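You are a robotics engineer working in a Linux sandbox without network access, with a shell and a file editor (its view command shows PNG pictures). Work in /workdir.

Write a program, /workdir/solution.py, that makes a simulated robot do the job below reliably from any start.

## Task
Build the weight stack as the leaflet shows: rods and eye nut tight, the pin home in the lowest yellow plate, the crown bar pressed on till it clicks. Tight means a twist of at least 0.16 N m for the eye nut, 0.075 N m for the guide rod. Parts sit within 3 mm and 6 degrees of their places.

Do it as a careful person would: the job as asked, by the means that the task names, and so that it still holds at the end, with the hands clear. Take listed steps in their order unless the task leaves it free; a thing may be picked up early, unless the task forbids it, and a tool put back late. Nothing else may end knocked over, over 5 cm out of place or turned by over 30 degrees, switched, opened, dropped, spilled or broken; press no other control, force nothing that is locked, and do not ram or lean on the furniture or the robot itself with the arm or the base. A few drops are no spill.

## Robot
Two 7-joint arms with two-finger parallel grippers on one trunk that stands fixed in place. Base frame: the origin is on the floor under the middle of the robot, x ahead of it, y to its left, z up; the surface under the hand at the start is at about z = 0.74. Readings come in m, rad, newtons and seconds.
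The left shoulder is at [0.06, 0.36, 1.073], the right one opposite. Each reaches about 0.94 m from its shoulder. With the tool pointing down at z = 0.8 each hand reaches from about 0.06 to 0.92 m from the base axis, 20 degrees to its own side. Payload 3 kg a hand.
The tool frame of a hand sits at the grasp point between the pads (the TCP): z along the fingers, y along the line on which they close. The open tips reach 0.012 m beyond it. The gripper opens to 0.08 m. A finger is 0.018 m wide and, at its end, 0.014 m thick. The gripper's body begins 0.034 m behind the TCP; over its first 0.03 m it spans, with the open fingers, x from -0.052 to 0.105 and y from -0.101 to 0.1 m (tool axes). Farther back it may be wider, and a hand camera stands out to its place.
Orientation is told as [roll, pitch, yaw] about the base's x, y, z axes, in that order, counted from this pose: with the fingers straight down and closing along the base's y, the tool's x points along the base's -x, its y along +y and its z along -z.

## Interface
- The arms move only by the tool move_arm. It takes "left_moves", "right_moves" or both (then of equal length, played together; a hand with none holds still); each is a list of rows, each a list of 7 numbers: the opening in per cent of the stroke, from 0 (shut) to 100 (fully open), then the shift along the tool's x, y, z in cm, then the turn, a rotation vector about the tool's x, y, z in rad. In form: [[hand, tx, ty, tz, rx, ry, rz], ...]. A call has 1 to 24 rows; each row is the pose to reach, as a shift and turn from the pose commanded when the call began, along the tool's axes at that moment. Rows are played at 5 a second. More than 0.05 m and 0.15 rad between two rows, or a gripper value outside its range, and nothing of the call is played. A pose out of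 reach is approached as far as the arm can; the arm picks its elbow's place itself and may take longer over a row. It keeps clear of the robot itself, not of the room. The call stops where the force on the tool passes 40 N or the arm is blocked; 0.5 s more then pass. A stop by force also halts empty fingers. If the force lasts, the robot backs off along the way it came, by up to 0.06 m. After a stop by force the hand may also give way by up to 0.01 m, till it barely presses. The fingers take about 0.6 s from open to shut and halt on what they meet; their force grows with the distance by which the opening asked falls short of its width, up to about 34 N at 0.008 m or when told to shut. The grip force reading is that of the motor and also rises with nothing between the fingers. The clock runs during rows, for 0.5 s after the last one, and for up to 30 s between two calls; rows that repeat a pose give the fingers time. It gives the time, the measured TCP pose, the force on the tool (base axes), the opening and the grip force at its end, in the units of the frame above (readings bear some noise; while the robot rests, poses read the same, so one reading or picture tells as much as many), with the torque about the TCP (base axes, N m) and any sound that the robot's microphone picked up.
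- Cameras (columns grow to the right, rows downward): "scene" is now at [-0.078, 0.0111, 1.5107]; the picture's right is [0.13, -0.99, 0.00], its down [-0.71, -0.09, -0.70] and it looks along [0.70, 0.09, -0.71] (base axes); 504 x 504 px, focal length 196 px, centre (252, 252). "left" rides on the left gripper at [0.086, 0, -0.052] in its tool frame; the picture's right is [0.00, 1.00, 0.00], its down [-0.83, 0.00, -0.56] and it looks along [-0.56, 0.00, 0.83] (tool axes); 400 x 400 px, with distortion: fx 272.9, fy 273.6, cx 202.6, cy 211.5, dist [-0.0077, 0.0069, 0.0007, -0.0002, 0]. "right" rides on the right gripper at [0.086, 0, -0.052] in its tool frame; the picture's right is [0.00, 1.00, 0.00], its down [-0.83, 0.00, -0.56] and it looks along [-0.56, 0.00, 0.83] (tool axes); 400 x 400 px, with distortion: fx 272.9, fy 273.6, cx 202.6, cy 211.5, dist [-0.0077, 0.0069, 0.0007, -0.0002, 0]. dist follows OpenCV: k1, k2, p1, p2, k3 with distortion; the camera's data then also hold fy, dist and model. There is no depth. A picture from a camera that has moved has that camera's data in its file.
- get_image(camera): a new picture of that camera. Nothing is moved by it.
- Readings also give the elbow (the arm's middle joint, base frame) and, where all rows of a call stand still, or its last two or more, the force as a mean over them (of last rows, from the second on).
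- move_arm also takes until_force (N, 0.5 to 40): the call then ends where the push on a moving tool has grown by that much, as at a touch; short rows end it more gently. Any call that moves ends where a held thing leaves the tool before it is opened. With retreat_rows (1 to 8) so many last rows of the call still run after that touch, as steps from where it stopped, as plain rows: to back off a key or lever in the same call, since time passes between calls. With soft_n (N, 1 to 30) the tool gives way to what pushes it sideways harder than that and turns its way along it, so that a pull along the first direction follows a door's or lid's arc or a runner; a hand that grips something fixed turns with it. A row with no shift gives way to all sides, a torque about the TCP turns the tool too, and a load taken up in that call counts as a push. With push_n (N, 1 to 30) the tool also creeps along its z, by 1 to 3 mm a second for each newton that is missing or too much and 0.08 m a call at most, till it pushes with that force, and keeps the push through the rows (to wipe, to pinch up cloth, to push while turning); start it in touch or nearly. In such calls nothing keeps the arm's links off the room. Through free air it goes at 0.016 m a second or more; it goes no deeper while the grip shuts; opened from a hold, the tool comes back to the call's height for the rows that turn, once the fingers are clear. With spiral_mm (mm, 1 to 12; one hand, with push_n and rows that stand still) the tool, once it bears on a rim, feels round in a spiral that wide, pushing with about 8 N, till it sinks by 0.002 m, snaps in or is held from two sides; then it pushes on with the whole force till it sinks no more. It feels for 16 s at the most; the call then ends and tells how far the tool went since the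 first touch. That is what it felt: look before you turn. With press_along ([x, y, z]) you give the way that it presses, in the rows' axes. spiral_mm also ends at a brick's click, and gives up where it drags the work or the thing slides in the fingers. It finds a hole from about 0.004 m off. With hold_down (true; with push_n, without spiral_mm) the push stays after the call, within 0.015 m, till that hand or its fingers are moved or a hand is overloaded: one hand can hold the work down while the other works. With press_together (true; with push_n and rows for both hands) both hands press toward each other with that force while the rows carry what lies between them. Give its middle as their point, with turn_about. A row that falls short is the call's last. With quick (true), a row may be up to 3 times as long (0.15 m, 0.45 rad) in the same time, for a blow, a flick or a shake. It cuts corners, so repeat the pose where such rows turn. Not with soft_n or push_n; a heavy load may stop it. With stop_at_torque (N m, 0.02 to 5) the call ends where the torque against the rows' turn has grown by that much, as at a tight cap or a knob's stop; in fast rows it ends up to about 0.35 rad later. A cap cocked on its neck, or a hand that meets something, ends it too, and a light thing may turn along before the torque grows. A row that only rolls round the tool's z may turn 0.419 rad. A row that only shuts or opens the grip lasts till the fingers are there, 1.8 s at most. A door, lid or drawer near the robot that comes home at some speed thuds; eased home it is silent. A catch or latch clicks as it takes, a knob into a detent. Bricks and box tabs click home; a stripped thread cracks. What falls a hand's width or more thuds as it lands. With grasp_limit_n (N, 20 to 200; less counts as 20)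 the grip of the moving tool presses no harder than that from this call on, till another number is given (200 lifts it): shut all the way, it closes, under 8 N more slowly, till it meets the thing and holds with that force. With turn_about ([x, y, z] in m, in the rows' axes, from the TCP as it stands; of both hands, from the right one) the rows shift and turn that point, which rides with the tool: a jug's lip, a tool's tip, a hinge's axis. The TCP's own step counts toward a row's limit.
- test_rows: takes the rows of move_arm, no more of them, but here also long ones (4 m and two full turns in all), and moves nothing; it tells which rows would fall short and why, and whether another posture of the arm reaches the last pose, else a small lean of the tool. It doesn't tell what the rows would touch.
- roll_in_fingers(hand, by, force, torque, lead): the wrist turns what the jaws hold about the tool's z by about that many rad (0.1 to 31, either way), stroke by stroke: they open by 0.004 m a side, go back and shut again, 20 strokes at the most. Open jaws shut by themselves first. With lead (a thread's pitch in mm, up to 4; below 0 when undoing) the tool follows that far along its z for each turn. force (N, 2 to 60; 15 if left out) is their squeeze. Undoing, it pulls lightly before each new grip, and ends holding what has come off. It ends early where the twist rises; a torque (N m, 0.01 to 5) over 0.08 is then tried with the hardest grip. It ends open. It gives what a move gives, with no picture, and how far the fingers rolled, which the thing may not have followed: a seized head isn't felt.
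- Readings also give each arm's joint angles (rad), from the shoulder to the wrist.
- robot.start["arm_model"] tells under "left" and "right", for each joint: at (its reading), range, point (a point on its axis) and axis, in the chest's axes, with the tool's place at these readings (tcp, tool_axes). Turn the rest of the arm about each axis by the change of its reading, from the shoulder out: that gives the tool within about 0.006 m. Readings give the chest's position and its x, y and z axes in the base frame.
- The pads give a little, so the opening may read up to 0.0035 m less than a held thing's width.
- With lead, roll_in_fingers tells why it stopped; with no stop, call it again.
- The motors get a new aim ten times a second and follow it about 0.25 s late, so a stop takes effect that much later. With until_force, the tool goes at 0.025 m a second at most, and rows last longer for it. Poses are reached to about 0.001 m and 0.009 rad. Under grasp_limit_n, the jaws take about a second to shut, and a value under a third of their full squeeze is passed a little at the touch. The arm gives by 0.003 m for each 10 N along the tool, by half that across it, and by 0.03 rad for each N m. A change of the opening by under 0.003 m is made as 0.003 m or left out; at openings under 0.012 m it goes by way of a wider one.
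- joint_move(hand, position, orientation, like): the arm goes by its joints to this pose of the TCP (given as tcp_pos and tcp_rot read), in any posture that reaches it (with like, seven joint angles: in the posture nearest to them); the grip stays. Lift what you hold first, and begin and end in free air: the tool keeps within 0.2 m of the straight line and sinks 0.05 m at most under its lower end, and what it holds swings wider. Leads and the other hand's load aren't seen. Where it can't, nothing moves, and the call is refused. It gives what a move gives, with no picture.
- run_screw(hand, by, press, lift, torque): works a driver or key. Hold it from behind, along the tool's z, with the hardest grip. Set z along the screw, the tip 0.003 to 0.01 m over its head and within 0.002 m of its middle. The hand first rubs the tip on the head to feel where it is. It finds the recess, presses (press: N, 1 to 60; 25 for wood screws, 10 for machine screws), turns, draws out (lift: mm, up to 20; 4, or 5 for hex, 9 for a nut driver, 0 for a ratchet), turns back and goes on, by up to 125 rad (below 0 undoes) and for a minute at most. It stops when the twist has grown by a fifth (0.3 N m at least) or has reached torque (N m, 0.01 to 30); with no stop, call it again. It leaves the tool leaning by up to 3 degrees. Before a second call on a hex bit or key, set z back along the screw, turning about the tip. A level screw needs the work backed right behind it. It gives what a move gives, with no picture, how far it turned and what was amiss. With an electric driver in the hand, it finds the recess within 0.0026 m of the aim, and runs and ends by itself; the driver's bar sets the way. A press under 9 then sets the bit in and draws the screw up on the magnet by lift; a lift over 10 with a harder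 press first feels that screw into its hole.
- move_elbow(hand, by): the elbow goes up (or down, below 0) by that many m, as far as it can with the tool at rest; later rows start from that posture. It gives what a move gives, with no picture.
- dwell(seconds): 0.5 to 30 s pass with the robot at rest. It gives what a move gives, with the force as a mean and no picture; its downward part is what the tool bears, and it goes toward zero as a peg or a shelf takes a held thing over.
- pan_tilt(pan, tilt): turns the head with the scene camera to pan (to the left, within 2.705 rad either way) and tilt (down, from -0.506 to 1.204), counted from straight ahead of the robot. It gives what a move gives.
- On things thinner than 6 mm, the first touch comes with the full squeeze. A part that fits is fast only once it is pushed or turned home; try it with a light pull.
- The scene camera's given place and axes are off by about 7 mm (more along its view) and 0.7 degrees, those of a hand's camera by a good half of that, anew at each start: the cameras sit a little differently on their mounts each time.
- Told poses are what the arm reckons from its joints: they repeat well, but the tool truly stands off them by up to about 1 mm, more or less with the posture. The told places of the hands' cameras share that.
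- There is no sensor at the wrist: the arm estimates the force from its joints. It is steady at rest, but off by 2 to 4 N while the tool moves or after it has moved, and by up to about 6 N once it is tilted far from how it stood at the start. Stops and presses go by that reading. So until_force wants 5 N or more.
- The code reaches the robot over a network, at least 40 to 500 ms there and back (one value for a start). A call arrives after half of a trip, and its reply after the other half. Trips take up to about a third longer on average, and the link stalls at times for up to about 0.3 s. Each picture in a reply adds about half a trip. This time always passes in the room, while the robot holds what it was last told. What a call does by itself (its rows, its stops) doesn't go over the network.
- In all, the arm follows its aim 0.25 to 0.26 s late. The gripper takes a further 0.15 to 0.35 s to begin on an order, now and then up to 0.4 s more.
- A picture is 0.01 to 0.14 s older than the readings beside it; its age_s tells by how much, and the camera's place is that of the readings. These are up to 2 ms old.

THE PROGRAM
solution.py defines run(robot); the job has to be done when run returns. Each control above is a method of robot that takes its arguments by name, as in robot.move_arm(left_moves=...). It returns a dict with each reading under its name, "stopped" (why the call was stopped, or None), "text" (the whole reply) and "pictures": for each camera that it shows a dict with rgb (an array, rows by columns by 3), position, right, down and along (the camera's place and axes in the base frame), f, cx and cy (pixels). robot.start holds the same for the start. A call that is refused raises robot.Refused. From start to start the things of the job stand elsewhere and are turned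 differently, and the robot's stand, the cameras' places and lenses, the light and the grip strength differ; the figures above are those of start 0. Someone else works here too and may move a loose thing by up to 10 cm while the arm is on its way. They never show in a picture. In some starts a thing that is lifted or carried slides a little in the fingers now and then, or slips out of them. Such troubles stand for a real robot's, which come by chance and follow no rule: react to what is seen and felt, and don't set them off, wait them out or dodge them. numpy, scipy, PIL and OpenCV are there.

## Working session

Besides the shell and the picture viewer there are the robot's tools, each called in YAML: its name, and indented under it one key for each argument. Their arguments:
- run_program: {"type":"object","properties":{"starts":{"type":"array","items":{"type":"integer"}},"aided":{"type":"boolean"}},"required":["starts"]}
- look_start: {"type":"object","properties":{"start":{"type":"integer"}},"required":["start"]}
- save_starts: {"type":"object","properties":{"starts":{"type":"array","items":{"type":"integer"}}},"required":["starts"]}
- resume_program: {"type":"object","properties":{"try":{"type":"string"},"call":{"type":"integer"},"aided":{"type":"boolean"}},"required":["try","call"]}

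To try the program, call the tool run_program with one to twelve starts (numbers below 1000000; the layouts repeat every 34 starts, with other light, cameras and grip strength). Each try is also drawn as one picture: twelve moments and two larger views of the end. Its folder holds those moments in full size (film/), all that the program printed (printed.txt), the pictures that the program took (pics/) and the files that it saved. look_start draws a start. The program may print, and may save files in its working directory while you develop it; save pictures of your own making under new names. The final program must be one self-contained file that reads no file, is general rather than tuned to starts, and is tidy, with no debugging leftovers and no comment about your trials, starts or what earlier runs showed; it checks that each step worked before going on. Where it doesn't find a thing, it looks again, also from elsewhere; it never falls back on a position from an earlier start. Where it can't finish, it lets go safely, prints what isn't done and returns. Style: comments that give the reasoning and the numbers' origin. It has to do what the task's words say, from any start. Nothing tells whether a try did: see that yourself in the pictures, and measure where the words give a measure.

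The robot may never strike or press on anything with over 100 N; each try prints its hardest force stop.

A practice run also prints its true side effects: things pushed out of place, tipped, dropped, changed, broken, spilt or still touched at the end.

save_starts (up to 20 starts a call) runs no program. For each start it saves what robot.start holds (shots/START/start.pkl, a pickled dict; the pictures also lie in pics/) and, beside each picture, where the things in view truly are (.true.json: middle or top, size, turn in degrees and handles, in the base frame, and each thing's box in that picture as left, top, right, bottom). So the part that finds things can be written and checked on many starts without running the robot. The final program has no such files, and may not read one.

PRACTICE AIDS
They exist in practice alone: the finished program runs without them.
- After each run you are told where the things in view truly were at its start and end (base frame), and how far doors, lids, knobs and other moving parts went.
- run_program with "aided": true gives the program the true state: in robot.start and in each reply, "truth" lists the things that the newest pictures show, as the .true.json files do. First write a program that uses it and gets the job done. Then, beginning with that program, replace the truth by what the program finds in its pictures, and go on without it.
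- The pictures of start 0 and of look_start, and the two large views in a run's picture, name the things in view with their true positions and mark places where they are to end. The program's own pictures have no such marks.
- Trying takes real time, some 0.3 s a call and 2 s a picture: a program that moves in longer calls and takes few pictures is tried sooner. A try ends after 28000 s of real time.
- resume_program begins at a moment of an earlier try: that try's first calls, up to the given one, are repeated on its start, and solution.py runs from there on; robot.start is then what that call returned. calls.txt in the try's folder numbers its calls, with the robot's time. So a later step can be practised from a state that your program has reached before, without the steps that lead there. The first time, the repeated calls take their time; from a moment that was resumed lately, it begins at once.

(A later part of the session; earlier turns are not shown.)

```bash
cd /workdir && cat src/g_finding.py
```

```text
# ----------------------------------------------------------------------------------------------
# Finding things: colour classes on a map seen from above, then the edge fit
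# ----------------------------------------------------------------------------------------------
OTHER, RED, YELLOW, GREEN, BLUE, DARK, PALE, GREY = range(8)
CELL = 0.003
AREA = (0.18, 1.11, -0.72, 0.81)  # x and y limits of the map: all that the arms can reach


def tones(rgb):
    """Log red over green, log blue over green, and log brightness: light shifts only the last."""
    log = np.log(rgb + 8)
    return np.stack([log[..., 0] - log[..., 1], log[..., 2] - log[..., 1], log.mean(-1)], -1)


def wood_tint(views):
    """The table's tint in one camera: the commonest warm tint in its pictures."""
    tints = np.vstack([tones(v.img[::4, ::4]).reshape(-1, 3)[:, :2] for v in views])
    tint = np.array([0.11, -0.19])
    for width in (0.12, 0.08, 0.05, 0.04):
        tint = np.median(tints[np.linalg.norm(tints - tint, axis=1) < width], axis=0)
    return tint


def rise(x, a, b):
    return np.clip((x - a) / (b - a), 0, 1)


def classes(view):
    """How far each pixel belongs to each class, 0 to 1.

    Against the wood, which keeps its tint within 0.05 in sun and shade, grey parts lie at
    (-0.11, 0.2), red at (0.75, 0.1), yellow at (0.05, -0.75) and green at (-0.6, -0.3).
    """
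    if view.classes is None:
        t = tones(view.img)
        u, v, light = t[..., 0] - view.wood[0], t[..., 1] - view.wood[1], t[..., 2]
        odd = rise(np.hypot(u, v), 0.07, 0.13)
        odd[(view.img[..., 0] > 245) & (np.abs(u) < 0.2) & (np.abs(v) < 0.11)] = 0  # wood in full sun
        wood = cv2.resize(np.dstack([(1 - odd) * light, 1 - odd]), (50, 50), interpolation=cv2.INTER_AREA)
        wood = cv2.GaussianBlur(wood, (0, 0), 3) + 0.02 * wood.mean((0, 1)) + 1e-6
        light = light - cv2.resize(wood[..., 0] / wood[..., 1], light.shape[::-1])
        plain = rise(np.hypot(u + 0.08, v - 0.15), 0.32, 0.22)
        dark = plain * rise(light, -0.35, -0.7)
        maps = [np.maximum(odd, rise(light, -0.6, -0.9)),
                rise(u, 0.2, 0.4) * rise(v, -0.2, -0.05),
                rise(v, -0.2, -0.4) * rise(np.abs(u), 0.3, 0.2),
                rise(u, -0.2, -0.35) * rise(v, 0.05, -0.08),
                rise(v, 0.4, 0.6) * rise(v + u, 0.05, 0.2),
                dark, plain * odd * rise(light, -0.15, 0.1), plain * np.maximum(odd, dark)]
        view.classes = np.dstack(maps).astype(np.float32)
    return view.classes


def clear_sight(view, solids):
    """1 where the picture is free of the camera's own fingers and of the given solids."""
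    mask = np.ones(view.rgb.shape[:2], np.float32)
    for solid in view.fingers() + list(solids):
        corners = apply(solid.T, CORNERS * (solid.half + 2 * MM))
        if ((corners - view.eye) @ view.cam[:3, 2]).min() > 0.005:
            cv2.fillConvexPoly(mask, cv2.convexHull(view.project(corners).astype(np.int32)), 0)
    return mask


class Map:
    """The colour classes on the level z, averaged over the views that see each cell."""

    def __init__(self, views, z, area=AREA, solids=()):
        self.corner = np.array(area[::2])
        xs, ys = np.arange(area[0], area[1], CELL), np.arange(area[2], area[3], CELL)
        self.points = np.stack(np.meshgrid(xs, ys, [z], indexing="ij"), -1)[:, :, 0]
        total = np.zeros((len(xs), len(ys), 8), np.float32)
        weights = np.zeros((len(xs), len(ys)), np.float32)
        for view in views:
            sight = self.points - view.eye
            near = sight @ view.cam[:3, 2] > 0.68 * np.linalg.norm(sight, axis=-1)
            if not near.any():
                continue
            uv = view.project(self.points[near])
            # Steep views count most: they show the least of a thing's sides and shadow.
            weight = view.inside(uv) * view.sample(uv, clear_sight(view, solids)) * unit(sight[near])[:, 2] ** 4
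            total[near] += view.sample(uv, classes(view)) * weight[:, None]
            weights[near] += weight
        self.seen = weights > 0.02
        self.share = total / np.maximum(weights, 0.02)[..., None]

    def covered(self, things, margin):
        """The cells within margin of the things' outlines."""
        mask = np.zeros(self.seen.shape, np.uint8)
        for solid in (s for thing in things for s in thing.solids()):
            corners = self.cell(apply(solid.T, CORNERS * (solid.half + margin)))
            cv2.fillConvexPoly(mask, cv2.convexHull(corners[:, ::-1].astype(np.int32)), 1)
        return mask > 0

    def cell(self, points):
        return np.round((np.asarray(points)[..., :2] - self.corner) / CELL).astype(int)

    def bars(self, layer, size, count, least):
        """Poses where a rectangle of that size is full of the layer and its surround is not."""
        n = int(np.hypot(*size[:2]) / 2 / CELL) + 5
        grid = np.stack(np.meshgrid(*[np.arange(-n, n + 1) * CELL] * 2, indexing="ij"), -1)
        yaws, scores = np.arange(36) * np.pi / 36, []
        for yaw in yaws:
            out = (np.abs(grid @ rot(yaw * EZ)[:2, :2]) - np.array(size[:2]) / 2).max(-1)
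            inner, outer = rise(out, CELL / 2, -CELL / 2), rise(np.abs(out - 0.008), 0.006, 0.003)
            scores.append(cv2.filter2D(layer, -1, inner / inner.sum() - 0.7 * outer / outer.sum()))
        best, found = np.max(scores, axis=0), []
        while len(found) < count and best.max() > least:
            i, j = np.unravel_index(best.argmax(), best.shape)
            found.append(flat(*self.points[i, j], yaws[np.argmax([s[i, j] for s in scores])]))
            taken = np.abs(apply(inv(found[-1]), self.points))[..., :2] < np.array(size[:2]) * (0.75, 0.8)
            best[taken.all(-1)] = 0
        return found

    def spots(self, layer, radius, count, least, surround=0.7):
        """Places where a disc of that radius is full of the layer and its surround is not."""
        n = int(radius / CELL) + 5
        out = np.hypot(*np.meshgrid(*[np.arange(-n, n + 1) * CELL] * 2)) - radius
        inner, outer = rise(out, CELL / 2, -CELL / 2), rise(np.abs(out - 0.009), 0.005, 0.003)
        score, found = cv2.filter2D(layer, -1, inner / inner.sum() - surround * outer / outer.sum()), []
        while len(found) < count and score.max() > least:
            found.append(self.points[np.unravel_index(score.argmax(), score.shape)])
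            score[np.linalg.norm(self.points - found[-1], axis=-1) < 1.8 * radius] = 0
        return found


def best_views(views, p, count=3, solids=()):
    """The nearest views that show the place p."""
    around = p + 0.02 * np.array([[0, 0, 0], EX, -EX, EY, -EY])
    return sorted((v for v in views if v.sees(around, solids).sum() >= 3), key=lambda v: norm(v.eye - p))[:count]


def solids_of(things):
    return [s for thing in things for s in thing.solids()]


def find_base(views):
    """The large grey plate with a yellow stripe along one side; the stripe tells its front."""
    chart = Map(views, TABLE + BASE.size[2])
    yellow = cv2.dilate(chart.share[..., YELLOW], np.ones((7, 7)))
    stripe = line((-0.09, -0.052, 0), (0.09, -0.052, 0), 20)[:, :3]

    def striped(T):
        i, j = np.clip(chart.cell(apply(T, stripe)), 0, np.array(yellow.shape) - 1).T
        return np.median(yellow[i, j])

    poses = [T @ shift(z=-BASE.size[2] / 2) @ turn(z=a)
             for T in chart.bars(chart.share[..., GREY], BASE.size, 4, 0.3) for a in (0, np.pi)]
    return max((T for T in poses if striped(T) > 0.08), key=striped, default=None)


def find_fixture(views, part, height, size):
    """A tall thing on the table, by the grey face of that size at that height."""
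    chart, best = Map(views, TABLE + height), Fit(None)
    for T in chart.bars(chart.share[..., GREY], size, 25, 0.15):
        near = best_views(views, T[:3, 3], 4)
        if near:
            T = search(part, shift(z=-height) @ T, near[0],
                       {0: span(0.009, 0.0015), 1: span(0.012, 0.0015), 5: span(0.09, 0.045)})[0]
            best = max(best, fit(part, T, near, ON_TABLE), key=lambda f: f.share)
        if best.share > 0.6:
            break
    return best.T if best.share > 0.45 else None


ON_TABLE = np.array([0.005, 0.005, 0, 0, 0, 0.1])  # what is unknown of a thing that lies flat


class Kind:
    """A kind of loose part: its model, colour class, resting height, and how it is gripped."""

    def __init__(self, name, part, colour, count, height, width, squeeze=0.0):
        self.name, self.part, self.colour, self.count = name, part, colour, count
        self.height, self.width, self.squeeze = height, width, squeeze
        self.unknown = ON_TABLE * (1, 1, 1, 1, 1, part is not BUFFER)


# A buffer is rubber: jaws set 3.5 mm under its width hold it with 5 N and leave its hole round.
KINDS = {k.name: k for k in (
    Kind("red", PLATE, RED, 4, 0.006, 0.036), Kind("yellow", PLATE, YELLOW, 3, 0.006, 0.036),
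    Kind("green", PLATE, GREEN, 3, 0.006, 0.036), Kind("crown", CROWN, PALE, 1, 0.006, 0.032),
    Kind("buffer", BUFFER, DARK, 4, 0.007, 0.030, 0.0265), Kind("pin", PIN, BLUE, 1, 0.0105, 0.021),
    Kind("nut", NUT, OTHER, 1, 0.0115, 0.020))}


def guesses(chart, kind, free):
    """For each blob of the kind's colour and size on the free cells, the poses that it may have."""
    layer, z = chart.share[..., kind.colour] * free, TABLE + kind.height
    if isinstance(kind.part, Bar):
        layer = layer + 0.3 * ~chart.seen * cv2.dilate(layer, np.ones((21, 21)))
        return [[flat(*T[:2, 3], z, yaw_of(T))] for T in chart.bars(layer, kind.part.size, kind.count + 2, 0.2)]
    if kind.part is BUFFER:
        return [[flat(*p[:2], z)] for p in chart.spots(layer, 0.014, kind.count + 3, 0.25)]
    return [[flat(*p[:2], z, a) for a in np.arange(16) * np.pi / 8] for p in chart.spots(layer, 0.011, 3, 0.15)]


def nut_near(views, p, solids=()):
    """The nut's pose near p, and how well its outline there parts steel from wood.

    Polished steel is full of false edges, so the outline is placed first and the edges only refine it.
    """
    balls = np.vstack([circle(RING_AT * EZ, 0.013, 24, EX, EZ)[:, :4] * (1, 1, 1, 0) + (0, 0, 0, 0.003)]
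                      + [circle(z * EZ, 0.006, 8)[:, :4] * (1, 1, 1, 0) + (0, 0, 0, 0.004) for z in (-0.003, 0.003)])
    sheet = np.array(list(itertools.product(span(0.03, 0.002), repeat=2)))
    steps = np.array([(x, y, 0) for x in span(0.016, 0.002) for y in span(0.016, 0.002)])
    layers = [cv2.GaussianBlur((classes(v)[..., GREY] + classes(v)[..., PALE]) / 2, (0, 0), 1) for v in views]

    def outline_scores(T, steps):
        total = 0
        for view, layer in zip(views, layers):
            middle = apply(T, 0.016 * EZ)
            scale = view.f[0] / ((middle - view.eye) @ view.cam[:3, 2])
            uv = view.project(middle) + sheet * scale
            gap = np.linalg.norm(uv[:, None] - view.project(apply(T, balls[:, :3])), axis=-1) / scale
            gap = (gap - balls[:, 3]).min(1)
            moved = (view.project(middle + steps) - view.project(middle))[:, None]
            for cells, sign in ((gap < -0.5 * MM, 1), ((gap > 0.001) & (gap < 0.005), -1)):
                total = total + sign * view.sample(uv[cells] + moved, layer).mean(1)
        return total / len(views)

    trials = []
    for rest, yaw in itertools.product(NUT_RESTS, np.arange(24) * np.pi / 12):
        T = flat(*p[:2], TABLE, yaw) @ rest
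        T[:2, 3] -= 0.015 * T[:2, 2]
        scores = outline_scores(T, steps)
        trials.append((scores.max(), pose(steps[scores.argmax()]) @ T @ inv(rest), rest))
    results = []
    for _, T, rest in sorted(trials, key=lambda t: -t[0])[:6]:
        f = close_fit(Group((NUT, rest)), T, views, (0.003, 0.003, 0.0007, 0, 0, 0.15), 0.003, solids)
        results.append(Fit(f.T @ rest, (f.share + outline_scores(f.T @ rest, np.zeros((1, 3)))[0]) / 2))
    return max(results, key=lambda f: f.share)


def find_loose(views, kinds, known, area=AREA):
    """The parts of these kinds that lie on the table apart from the known things, best first."""
    tall = solids_of(t for t in known if t.top > TABLE + 0.03)
    chart = Map(views, TABLE + 0.011, area, tall)
    free = ~chart.covered(known, 0.004) & ~chart.covered([t for t in known if t.kind == "clutter"], 0.015)
    found = []
    for kind in kinds:
        fits = []
        if kind.part is NUT:
            spots = chart.spots(chart.share[..., OTHER] * free, 0.015, 5, 0.1)
            fits = [nut_near(near, p, tall) for p in spots if (near := best_views(views, p, 3, tall))]
        for poses in [] if kind.part is NUT else guesses(chart, kind, free):
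            near = best_views(views, poses[0][:3, 3], 3, tall)
            scale = max(1, 0.25 / norm(near[0].eye - poses[0][:3, 3])) if near else 1
            rough = [fit(kind.part, T, near[:2], kind.unknown, (5 * scale, 3 * scale, 2), tall) for T in poses]
            fits.append(fit(kind.part, max(rough, key=lambda f: f.share).T, near, kind.unknown, (3, 2, 1.5), tall))
        new = []
        for f in sorted(fits, key=lambda f: -f.share):
            # True parts show 0.6 to 1 of their edges, look-alikes under 0.5.
            if f.share > (0.35 if kind.part is NUT else 0.55) and all(norm(f.T[:3, 3] - t.p) > 0.02 for t in new):
                new.append(Thing(kind.name, kind.part, f.T))
        found += new[:kind.count]
        free &= ~chart.covered(new[:kind.count], 0.008)
    return found


class Clutter:
    """Things that are no part of the job, as upright blocks on their footprints."""

    def __init__(self, solids):
        self.solids = solids


def find_clutter(views, known):
    """The table's outline, and what stands on it besides the known things.

    The racks of the kit next door are 0.11 m tall. The leaflets, large and pale, lean back by 31
    degrees from their front edge and reach 0.27 m.
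    """
    chart = Map(views, TABLE + 0.004, solids=solids_of(t for t in known if t.top > TABLE + 0.03))

    def opened(mask, n):
        return cv2.morphologyEx(mask.astype(np.uint8), cv2.MORPH_OPEN, np.ones((n, n)))

    def blobs(mask):
        return [c[:, 0, ::-1] * CELL + chart.corner
                for c in cv2.findContours(mask, cv2.RETR_EXTERNAL, cv2.CHAIN_APPROX_SIMPLE)[0]]

    wood = opened(chart.seen & (chart.share[..., OTHER] < 0.3), 15)
    outline = max(blobs(wood), key=lambda c: cv2.contourArea(c.astype(np.float32)))
    low, high = outline.min(0), outline.max(0)
    on_table = ((chart.points[..., :2] > low + 0.02) & (chart.points[..., :2] < high - 0.02)).all(-1)
    taken = opened((chart.share[..., OTHER] > 0.55) & on_table & ~chart.covered(known, 0.012), 5)
    taken = opened(cv2.morphologyEx(taken, cv2.MORPH_CLOSE, np.ones((5, 5))), 15)
    things = []
    for blob in blobs(taken):
        (x, y), (a, b), degrees = cv2.minAreaRect(blob.astype(np.float32))
        yaw = wrap(np.radians(degrees), np.pi / 2)
        a, b = (a, b) if abs(wrap(np.radians(degrees) - yaw, np.pi)) < 0.1 else (b, a)
        T = flat(x, y, TABLE, yaw)
        inside = (np.abs(apply(inv(T), chart.points)[..., :2]) < (a / 2, b / 2)).all(-1)
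        if x + a / 2 > high[0] - 0.06 and a > 0.08:
            solids = [box((0.1, b + 0.004, 0.31), (0.05, 0, 0.155)).moved(shift(x=-a / 2 - 0.003) @ turn(y=0.5))]
        else:
            solids = [box((a + 0.006, b + 0.006, 0.115), (0, 0, 0.0575))]
        things.append(Thing("clutter", Clutter(solids), T))
    things.append(Thing("wall", Clutter([box((MM, 1.5, 0.4), (0, 0, 0.2))]), flat(high[0], 0, TABLE)))
    return (low[0], high[0], low[1], high[1]), things
```

```bash
cd /workdir && cat src/i_bench.py src/j_handling.py
```

```text
# ----------------------------------------------------------------------------------------------
# The bench: getting about, and knowing where things are
# ----------------------------------------------------------------------------------------------
class Hopeless(Exception):
    """The job cannot go on."""


def camera_pose(target, distance, zenith, yaw):
    """The tool pose whose camera shows the target a little below the middle, away from the fingers."""
    ahead = rot(yaw * EZ) @ EX
    eye = target + distance * (np.cos(zenith) * EZ - np.sin(zenith) * ahead)
    return frame(eye, np.sin(zenith + 0.1) * ahead - np.cos(zenith + 0.1) * EZ, cross(EZ, ahead)) @ inv(MOUNT)


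class Bench:
    def __init__(self, robot):
        self.robot = robot
        self.left, self.right = self.arms = [Arm(robot, "left"), Arm(robot, "right")]
        self.things, self.table, self.base = [], AREA, None

    def other(self, arm):
        return self.right if arm is self.left else self.left

    def all(self, *kinds):
        return [t for t in self.things if t.kind in kinds]

    def loose(self, *kinds):
        return [t for t in self.all(*kinds or KINDS) if not t.built]

    def around(self, *but):
        """All that stands or lies anywhere, but for these things and what the hands hold."""
        return [t for t in self.things if t not in but and all(t is not arm.thing for arm in self.arms)]

    def fixed(self):
        return [t for t in self.around() if t.built or t.kind not in KINDS]

    def space(self, arm, *but):
        others = [] if self.other(arm) in but else [self.other(arm)]
        return Space(arm, self.around(*but) + others, max(arm.opening, arm.grip), arm.load)

    # ---- getting about

    def reach(self, arm, targets, twists=(0,), but=()):
        """Travel to the first of the targets to which there is a clear way; None if there is none."""
        space = self.space(arm, *but)
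        for T in targets:
            if arm.chain.stretch(T) > 1 or space.hand(T) < 0:
                continue
            for q in arm.chain.postures(T, twists):
                way = space.route(arm.q, q) if space.clearance(q) >= 0 else None
                if way is not None:
                    arm.play(thinned(arm.aim, way + [T]) + [T])
                    return T
        return None

    def travel(self, arm, *targets, **options):
        T = self.reach(arm, targets, **options)
        if T is None:
            raise Trouble(f"no clear way for the {arm.side} arm")
        return T

    def park(self, *arms):
        """High up before its own shoulder a hand is out of the way of everything."""
        for arm in arms:
            home = tool_pose((0.38, arm.sign * 0.42, 1.08))
            if apart(arm.aim, home) > 0.01:
                arm.leave()
                self.travel(arm, home)

    def look_at(self, arm, target, distance, zeniths, yaws, solids=()):
        """A picture of the target from the first of these directions with a clear sight, or None."""
        solids = list(solids) + solids_of(t for t in self.around() if t.top > target[2] + 0.02
                                          and min(s.distance(target) for s in t.solids()) > 0.01)

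        def clear(T):
            eye = (T @ MOUNT)[:3, 3]
            return not any(s.hides(eye, target[None], 0.004)[0] for s in solids)

        arm.grip = arm.grip if arm.thing else STROKE
        poses = (camera_pose(target, distance * k, z, y) for k in (1, 1.35) for y in yaws for z in zeniths)
        return None if self.reach(arm, filter(clear, poses)) is None else arm.look()

    def nearer(self, p):
        return min((arm for arm in self.arms if not arm.thing), key=lambda arm: norm(p - arm.chain.points[1]))

    def look_round(self, p, distance, count):
        """Pictures of the place p from a few sides."""
        arm = self.nearer(p)
        self.park(self.other(arm))
        outward = np.arctan2(*(p - arm.chain.points[1])[1::-1])
        views = [self.look_at(arm, p, distance, (0.55, 0.3, 0.8), outward + np.array(turns))
                 for turns in ((0, 0.3, -0.3), (-0.9, -1.3, -0.6), (0.9, 1.3, 0.6))[:count]]
        return [v for v in views if v]

    # ---- knowing where things are

    def overview(self, ahead=0.0):
        """Pictures of all that the hands can reach, in two rows, from above the tallest thing."""
        views = []
        for arm, ys in ((self.left, (0.66, 0.47, 0.28, 0.09)), (self.right, (-0.54, -0.39, -0.24, -0.07))):
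            self.park(*self.arms)
            arm.grip, own = STROKE, []
            for x, pitch, row in ((0.49, 0.3, ys), (0.73, 0.15, ys[::-1])):
                for y in np.array(row) + ahead:
                    drawn_in = 0.25 * max(0, abs(y - arm.sign * 0.36) - 0.15)
                    arm.go(tool_pose((x - drawn_in, y, 1.07), 0, pitch), hold=2)
                    own.append(arm.look())
            arm.wood = wood_tint(own) if arm.wood is None else arm.wood
            for view in own:
                view.wood, view.arm = arm.wood, arm
            views += own
        self.park(*self.arms)
        return views

    def calibrate_cameras(self, base):
        """Learn each camera's mount on the base plate, and make both arms agree on where that is."""
        middle, found = base[:3, 3], []
        for arm in self.arms:
            over, views = tool_pose((middle[0] - 0.1, middle[1], 1.08)), []
            arm.go(over)
            for yaw, zenith, distance in ((0, 0.3, 0.3), (-1.6, 0.55, 0.26), (-0.9, 0.9, 0.3),
                                          (0, 0.75, 0.22), (0.5, 0.3, 0.26), (1.0, 0.75, 0.28)):
                T = camera_pose(middle, distance, zenith, yaw * arm.sign)
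                if arm.chain.postures(T):
                    arm.go(T, hold=2)
                    views.append(arm.look())
            arm.go(over)
            self.park(arm)
            found.append(calibrate(views, base))
        if any(f is None or f[1].share < 0.7 for f in found):
            return None
        common = between(found[0][1].T, found[1][1].T, 0.5)
        for arm, (fix, own) in zip(self.arms, found):
            arm.fix, arm.bias = fix, common[:3, 3] - own.T[:3, 3]
            arm.T, arm.aim = pose(arm.bias) @ arm.T, pose(arm.bias) @ arm.aim
        return common

    def survey(self):
        for arm in self.arms:
            arm.go(shift(z=1.08 - arm.T[2, 3]) @ arm.T)
        views = []
        for aside in (0, -0.07, 0.06):
            views += self.overview(aside)
            if self.base is None:
                rough = find_base(views)
                T = None if rough is None else self.calibrate_cameras(rough)
                if T is None:
                    continue
                self.base = Thing("base", BASE, T)
                for view in views:
                    view.cam = pose(view.arm.bias) @ view.told @ view.arm.fix
            stand = find_fixture(views, FULL_STAND, 0.143, (0.130, 0.036))
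            holder = find_fixture(views, FULL_HOLDER, 0.060, (0.100, 0.036))
            if stand is not None and holder is not None:
                break
        else:
            raise Hopeless("the base plate, the rods or the head plate cannot be found")
        self.things = [self.base, Thing("stand", STAND, stand), Thing("head", HEAD, stand @ PERCHED),
                       Thing("holder", HOLDER, holder)] + [Thing("rod", ROD, holder @ T) for T in RACKED]
        parts = find_loose(views, [k for k in KINDS.values() if k.part is not NUT], self.things)
        self.table, clutter = find_clutter(views, self.things + parts)
        self.things += parts + clutter
        # The kit's own share of the table ends a little beyond its two fixtures.
        self.kit = (self.table[0] + 0.02, self.table[1] - 0.06, stand[1, 3] - 0.13, self.table[3] - 0.02)
        self.things += find_loose(views, [KINDS["nut"]], self.things, self.kit)

    def missing(self):
        return [k for k in KINDS.values() if len(self.all(k.name)) < k.count]

    def resurvey(self, aside=0.0):
        """Forget where the loose parts were, and find them afresh."""
        views = self.overview(aside)
        self.things = [t for t in self.things if t not in self.loose()]
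        self.restock(views, self.kit)

    def restock(self, views, area):
        for kind in self.missing():
            found = find_loose(views, [kind], self.around(), area)
            self.things += found[:kind.count - len(self.all(kind.name))]

    def seek(self, thing):
        """The part is not where it was: look round that place, then over the whole table."""
        self.things.remove(thing)
        p, count = np.append(thing.p[:2], TABLE), len(self.all(thing.kind))
        views = self.look_round(p, 0.3, 2)
        self.restock(views, (p[0] - 0.2, min(p[0] + 0.2, self.kit[1]), max(p[1] - 0.2, self.kit[2]), p[1] + 0.2))
        if len(self.all(thing.kind)) == count:
            self.resurvey()

    def confirm(self, thing, views):
        """Put the part's pose right from near pictures; False if they do not show it there."""
        solids = solids_of(t for t in self.around(thing) if norm(t.p - thing.p) < 0.3)
        if thing.part is NUT:
            f = nut_near(views, apply(thing.T, 0.015 * EZ), solids)
        else:
            T = search(thing.part, thing.T, views[0], {0: span(0.005, MM), 1: span(0.005, MM)}, solids)[0]
            f = max((close_fit(thing.part, P, views, KINDS[thing.kind].unknown, 0.002, solids) for P in (thing.T, T)),
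                    key=lambda f: f.share)
        LOG("confirm", thing.kind, f.share, (f.T[:3, 3] - thing.p) * 1000)
        latest = Match(thing.part, f.T, views[-1], 1.5, solids)
        if f.share < (0.4 if thing.part is NUT else 0.5) or latest.hits < 0.25 * latest.total:
            return False
        thing.T = f.T
        return True
# ----------------------------------------------------------------------------------------------
# Fetching parts
# ----------------------------------------------------------------------------------------------
class Handling(Bench):
    def come_over(self, thing, grip):
        """Bring the hand over the grip and look. Returns the grip's pose as the part truly lies."""
        arm, was = grip.arm, thing.T
        # Polished steel needs pictures from several sides, and an awkward grip may face away.
        views = self.look_round(thing.p, 0.18, 2) if thing.part is NUT or not grip.fitting else []
        self.park(self.other(arm))
        arm.grip = grip.opening
        self.travel(arm, shift(z=HOVER) @ grip.T)
        if not self.confirm(thing, views + [arm.look()]):
            self.seek(thing)
            return None
        G = (pose(thing.p - was[:3, 3]) if thing.part is BUFFER else thing.T @ inv(was)) @ grip.T
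        space = self.space(arm, thing)
        above = space.straight(arm.q, shift(z=HOVER) @ G, -0.002)
        if apart(G, grip.T) > 0.03 or above is None or space.straight(above, G, -0.002) is None:
            return None
        arm.settle(shift(z=HOVER) @ G, 0.6 * MM)
        return G

    def pick(self, thing, grip):
        """Lift the part by that grip. False if it lay elsewhere, so that the plan is void."""
        arm, kind = grip.arm, KINDS[thing.kind]
        G = self.come_over(thing, grip)
        if G is None:
            return False
        arm.way_out, thing.resting = [arm.aim], thing.T
        if not arm.feel(shift(z=-HOVER) @ arm.aim, 9) and arm.T[2, 3] > G[2, 3] + 0.002:
            raise Trouble(f"the fingers met something beside the {thing.kind}")
        arm.take(thing, kind.squeeze)
        arm.held[1, 3] = 0
        self.check_hold(arm)
        arm.leave()
        self.check_hold(arm)
        return True

    def check_hold(self, arm):
        thing = arm.thing
        widths = {"rod": (0.012,), "head": (0.036,), "nut": (0.006, 0.020)}.get(thing.kind) or (KINDS[thing.kind].width,)
        LOG("hold", thing.kind, arm.side, arm.opening, arm.squeeze)
        # The pads give, so the opening reads up to 3.5 mm short.
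        if arm.squeeze < 2 or not any(-0.0037 < arm.opening - w < 0.002 for w in widths):
            raise Trouble(f"the {arm.side} hand does not hold the {thing.kind} as it should")

    def finished_bench(self):
        """The things that will be in the way once the stack stands."""
        stack = [Thing("rod", ROD, self.base.T @ T) for T in ROD_PLACES]
        stack.append(Thing("stack", Clutter([box((0.13, 0.036, 0.15), (0, 0, 0.084))]), self.base.T))
        return [t for t in self.fixed() if t.kind != "rod"] + stack

    def handy(self, thing, things):
        return plan_grip(self.arms, [g for g in grips(thing) if g.fitting], things + [thing], False) is not None

    def free_places(self, thing):
        """Poses on the table where the part would be in nobody's way, the nearest first."""
        others, base = self.around(thing), self.base.p
        points = np.vstack([t.points() for t in others])
        rest = flat(0, 0, thing.resting[2, 3]) @ pose(R=thing.resting[:3, :3])
        rest = turn(z=-yaw_of(rest)) @ rest
        places = []
        for x, y in itertools.product(np.arange(max(self.kit[0] + 0.06, 0.33), base[0] + 0.1, 0.025),
                                      np.arange(self.kit[2], self.kit[3] - 0.06, 0.025)):
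            # The lanes beside the base and before its middle are left to the hands that build.
            lane = abs(x - base[0]) < 0.1 and abs(y - base[1]) < 0.25 or x > base[0] - 0.17 and abs(y - base[1]) < 0.08
            places.append((np.hypot(x - thing.p[0], y - thing.p[1]) + lane + 0.5 * max(0, x - base[0] + 0.1), x, y))
        for _, x, y in sorted(places):
            near = points[np.hypot(points[:, 0] - x, points[:, 1] - y) < 0.13]
            for yaw in np.array([0, 4, 1, -1, 3, 5, 2, -2]) * np.pi / 4:
                T = flat(x, y, 0, yaw) @ rest
                if all((s.moved(T).distance(near[:, :3]) - near[:, 3]).min(initial=1) > 0.028 for s in thing.bulk):
                    yield T

    def put_aside(self, arm):
        """Lay down what the hand holds where it can be taken again with the right grip."""
        thing, later = arm.thing, self.finished_bench()
        later += [t for t in self.around() if t in self.loose()]
        empty = Space(arm, self.around(), min(STROKE, arm.opening + 0.012))
        for T in itertools.islice(self.free_places(thing), 400):
            G = T @ inv(arm.held)
            if empty.hand(G) < -0.002 or not any(empty.clearance(q) > -0.002 for q in arm.chain.postures(G)):
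                continue
            if self.handy(thing.at(T), later) and self.reach(arm, [shift(z=HOVER) @ G]) is not None:
                arm.way_out = [arm.aim]
                if arm.feel(G, 7) or arm.T[2, 3] < G[2, 3] + 0.006:
                    LOG("put aside", thing.kind, T[:3, 3], yaw_of(T), arm.T[2, 3] - G[2, 3])
                    arm.release(empty.opening)
                    thing.T = T
                    return arm.leave()
                arm.leave()
        raise Trouble(f"no place to lay down the {thing.kind}")

    def drag(self, thing, press, path):
        """Draw the part along the table under a fingertip: rubber on steel grips better than steel on wood."""
        arm = press.arm
        P = self.come_over(thing, press)
        if P is None:
            return
        arm.way_out = [arm.aim]
        LOG("drag", thing.kind, arm.side, thing.p, path[-1][1][:3, 3], press.opening, press.T[:3, 2])
        if arm.feel(shift(z=0.004) @ P, 7) and arm.feel(shift(z=-0.006) @ P, 5, 0.0015):
            raise Trouble(f"the fingertip missed the {thing.kind}")
        start, poses = arm.aim, []
        for tool, _ in path:
            poses += ramp(poses[-1] if poses else start, pose(tool[:3, 3] - press.T[:3, 3]) @ start, 0.005)
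        arm.way_out = []
        try:
            arm.play(poses + poses[-1:], push_n=8, press_along=[float(v) for v in -start[2, :3]])
        finally:
            arm.by(HOVER * EZ)
        thing.T = path[-1][1]
        self.seek(thing)

    def shift_part(self, thing, depth=0):
        """One move that makes the part easier to take. False if there is none."""
        grip = plan_grip(self.arms, grips(thing), self.around())
        if grip:
            if self.pick(thing, grip):
                self.put_aside(grip.arm)
            return True
        neighbours = sorted((t for t in self.loose() if t is not thing), key=lambda t: norm(t.p - thing.p))
        grip = plan_grip(self.arms, grips(thing), self.fixed() + [thing])
        if grip and depth < 2:
            for t in neighbours:
                if Space(grip.arm, [t], grip.opening).hand(grip.T) < 0 and self.shift_part(t, depth + 1):
                    return True
        plan = plan_drag(self.arms, thing, self.around(thing), self.table)
        if (plan is None or not plan[2]) and depth < 2:
            free = plan_drag(self.arms, thing, self.fixed(), self.table)
            for t in neighbours if free else []:
                points = t.points()[:, :3]
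                if any(s.distance(points).min() < 0.012 for _, T in free[1] for s in thing.at(T).solids()):
                    if self.shift_part(t, depth + 1):
                        return True
        if plan:
            self.drag(thing, *plan[:2])
        return plan is not None

    def clear_site(self):
        """Move away now those parts near the base that the stack would shut in."""
        passed = []
        for _ in range(30):
            later = self.finished_bench()
            shut_in = [t for t in self.loose() if t not in passed and abs(t.p[1] - self.base.p[1]) < 0.29]
            for thing in sorted(shut_in, key=lambda t: t.p[0]):
                if self.handy(thing, later) or not self.shift_part(thing):
                    passed.append(thing)
                else:
                    break
            else:
                return

    def fetch(self, kind):
        """The arm that now holds a part of this kind, by a grip fit for building it in."""
        fruitless = 0
        for _ in range(14):
            parts = sorted(self.loose(kind), key=lambda t: norm(t.p - self.base.p))
            for thing in parts:
                grip = plan_grip(self.arms, [g for g in grips(thing) if g.fitting], self.around())
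                if grip:
                    if self.pick(thing, grip):
                        return grip.arm
                    break
            else:
                if not any(self.shift_part(thing) for thing in parts):
                    if fruitless == 2:
                        break
                    self.resurvey((-0.07, 0.06)[fruitless])
                    fruitless += 1
        raise Hopeless(f"no {kind} can be " + ("reached" if self.loose(kind) else "found"))
```

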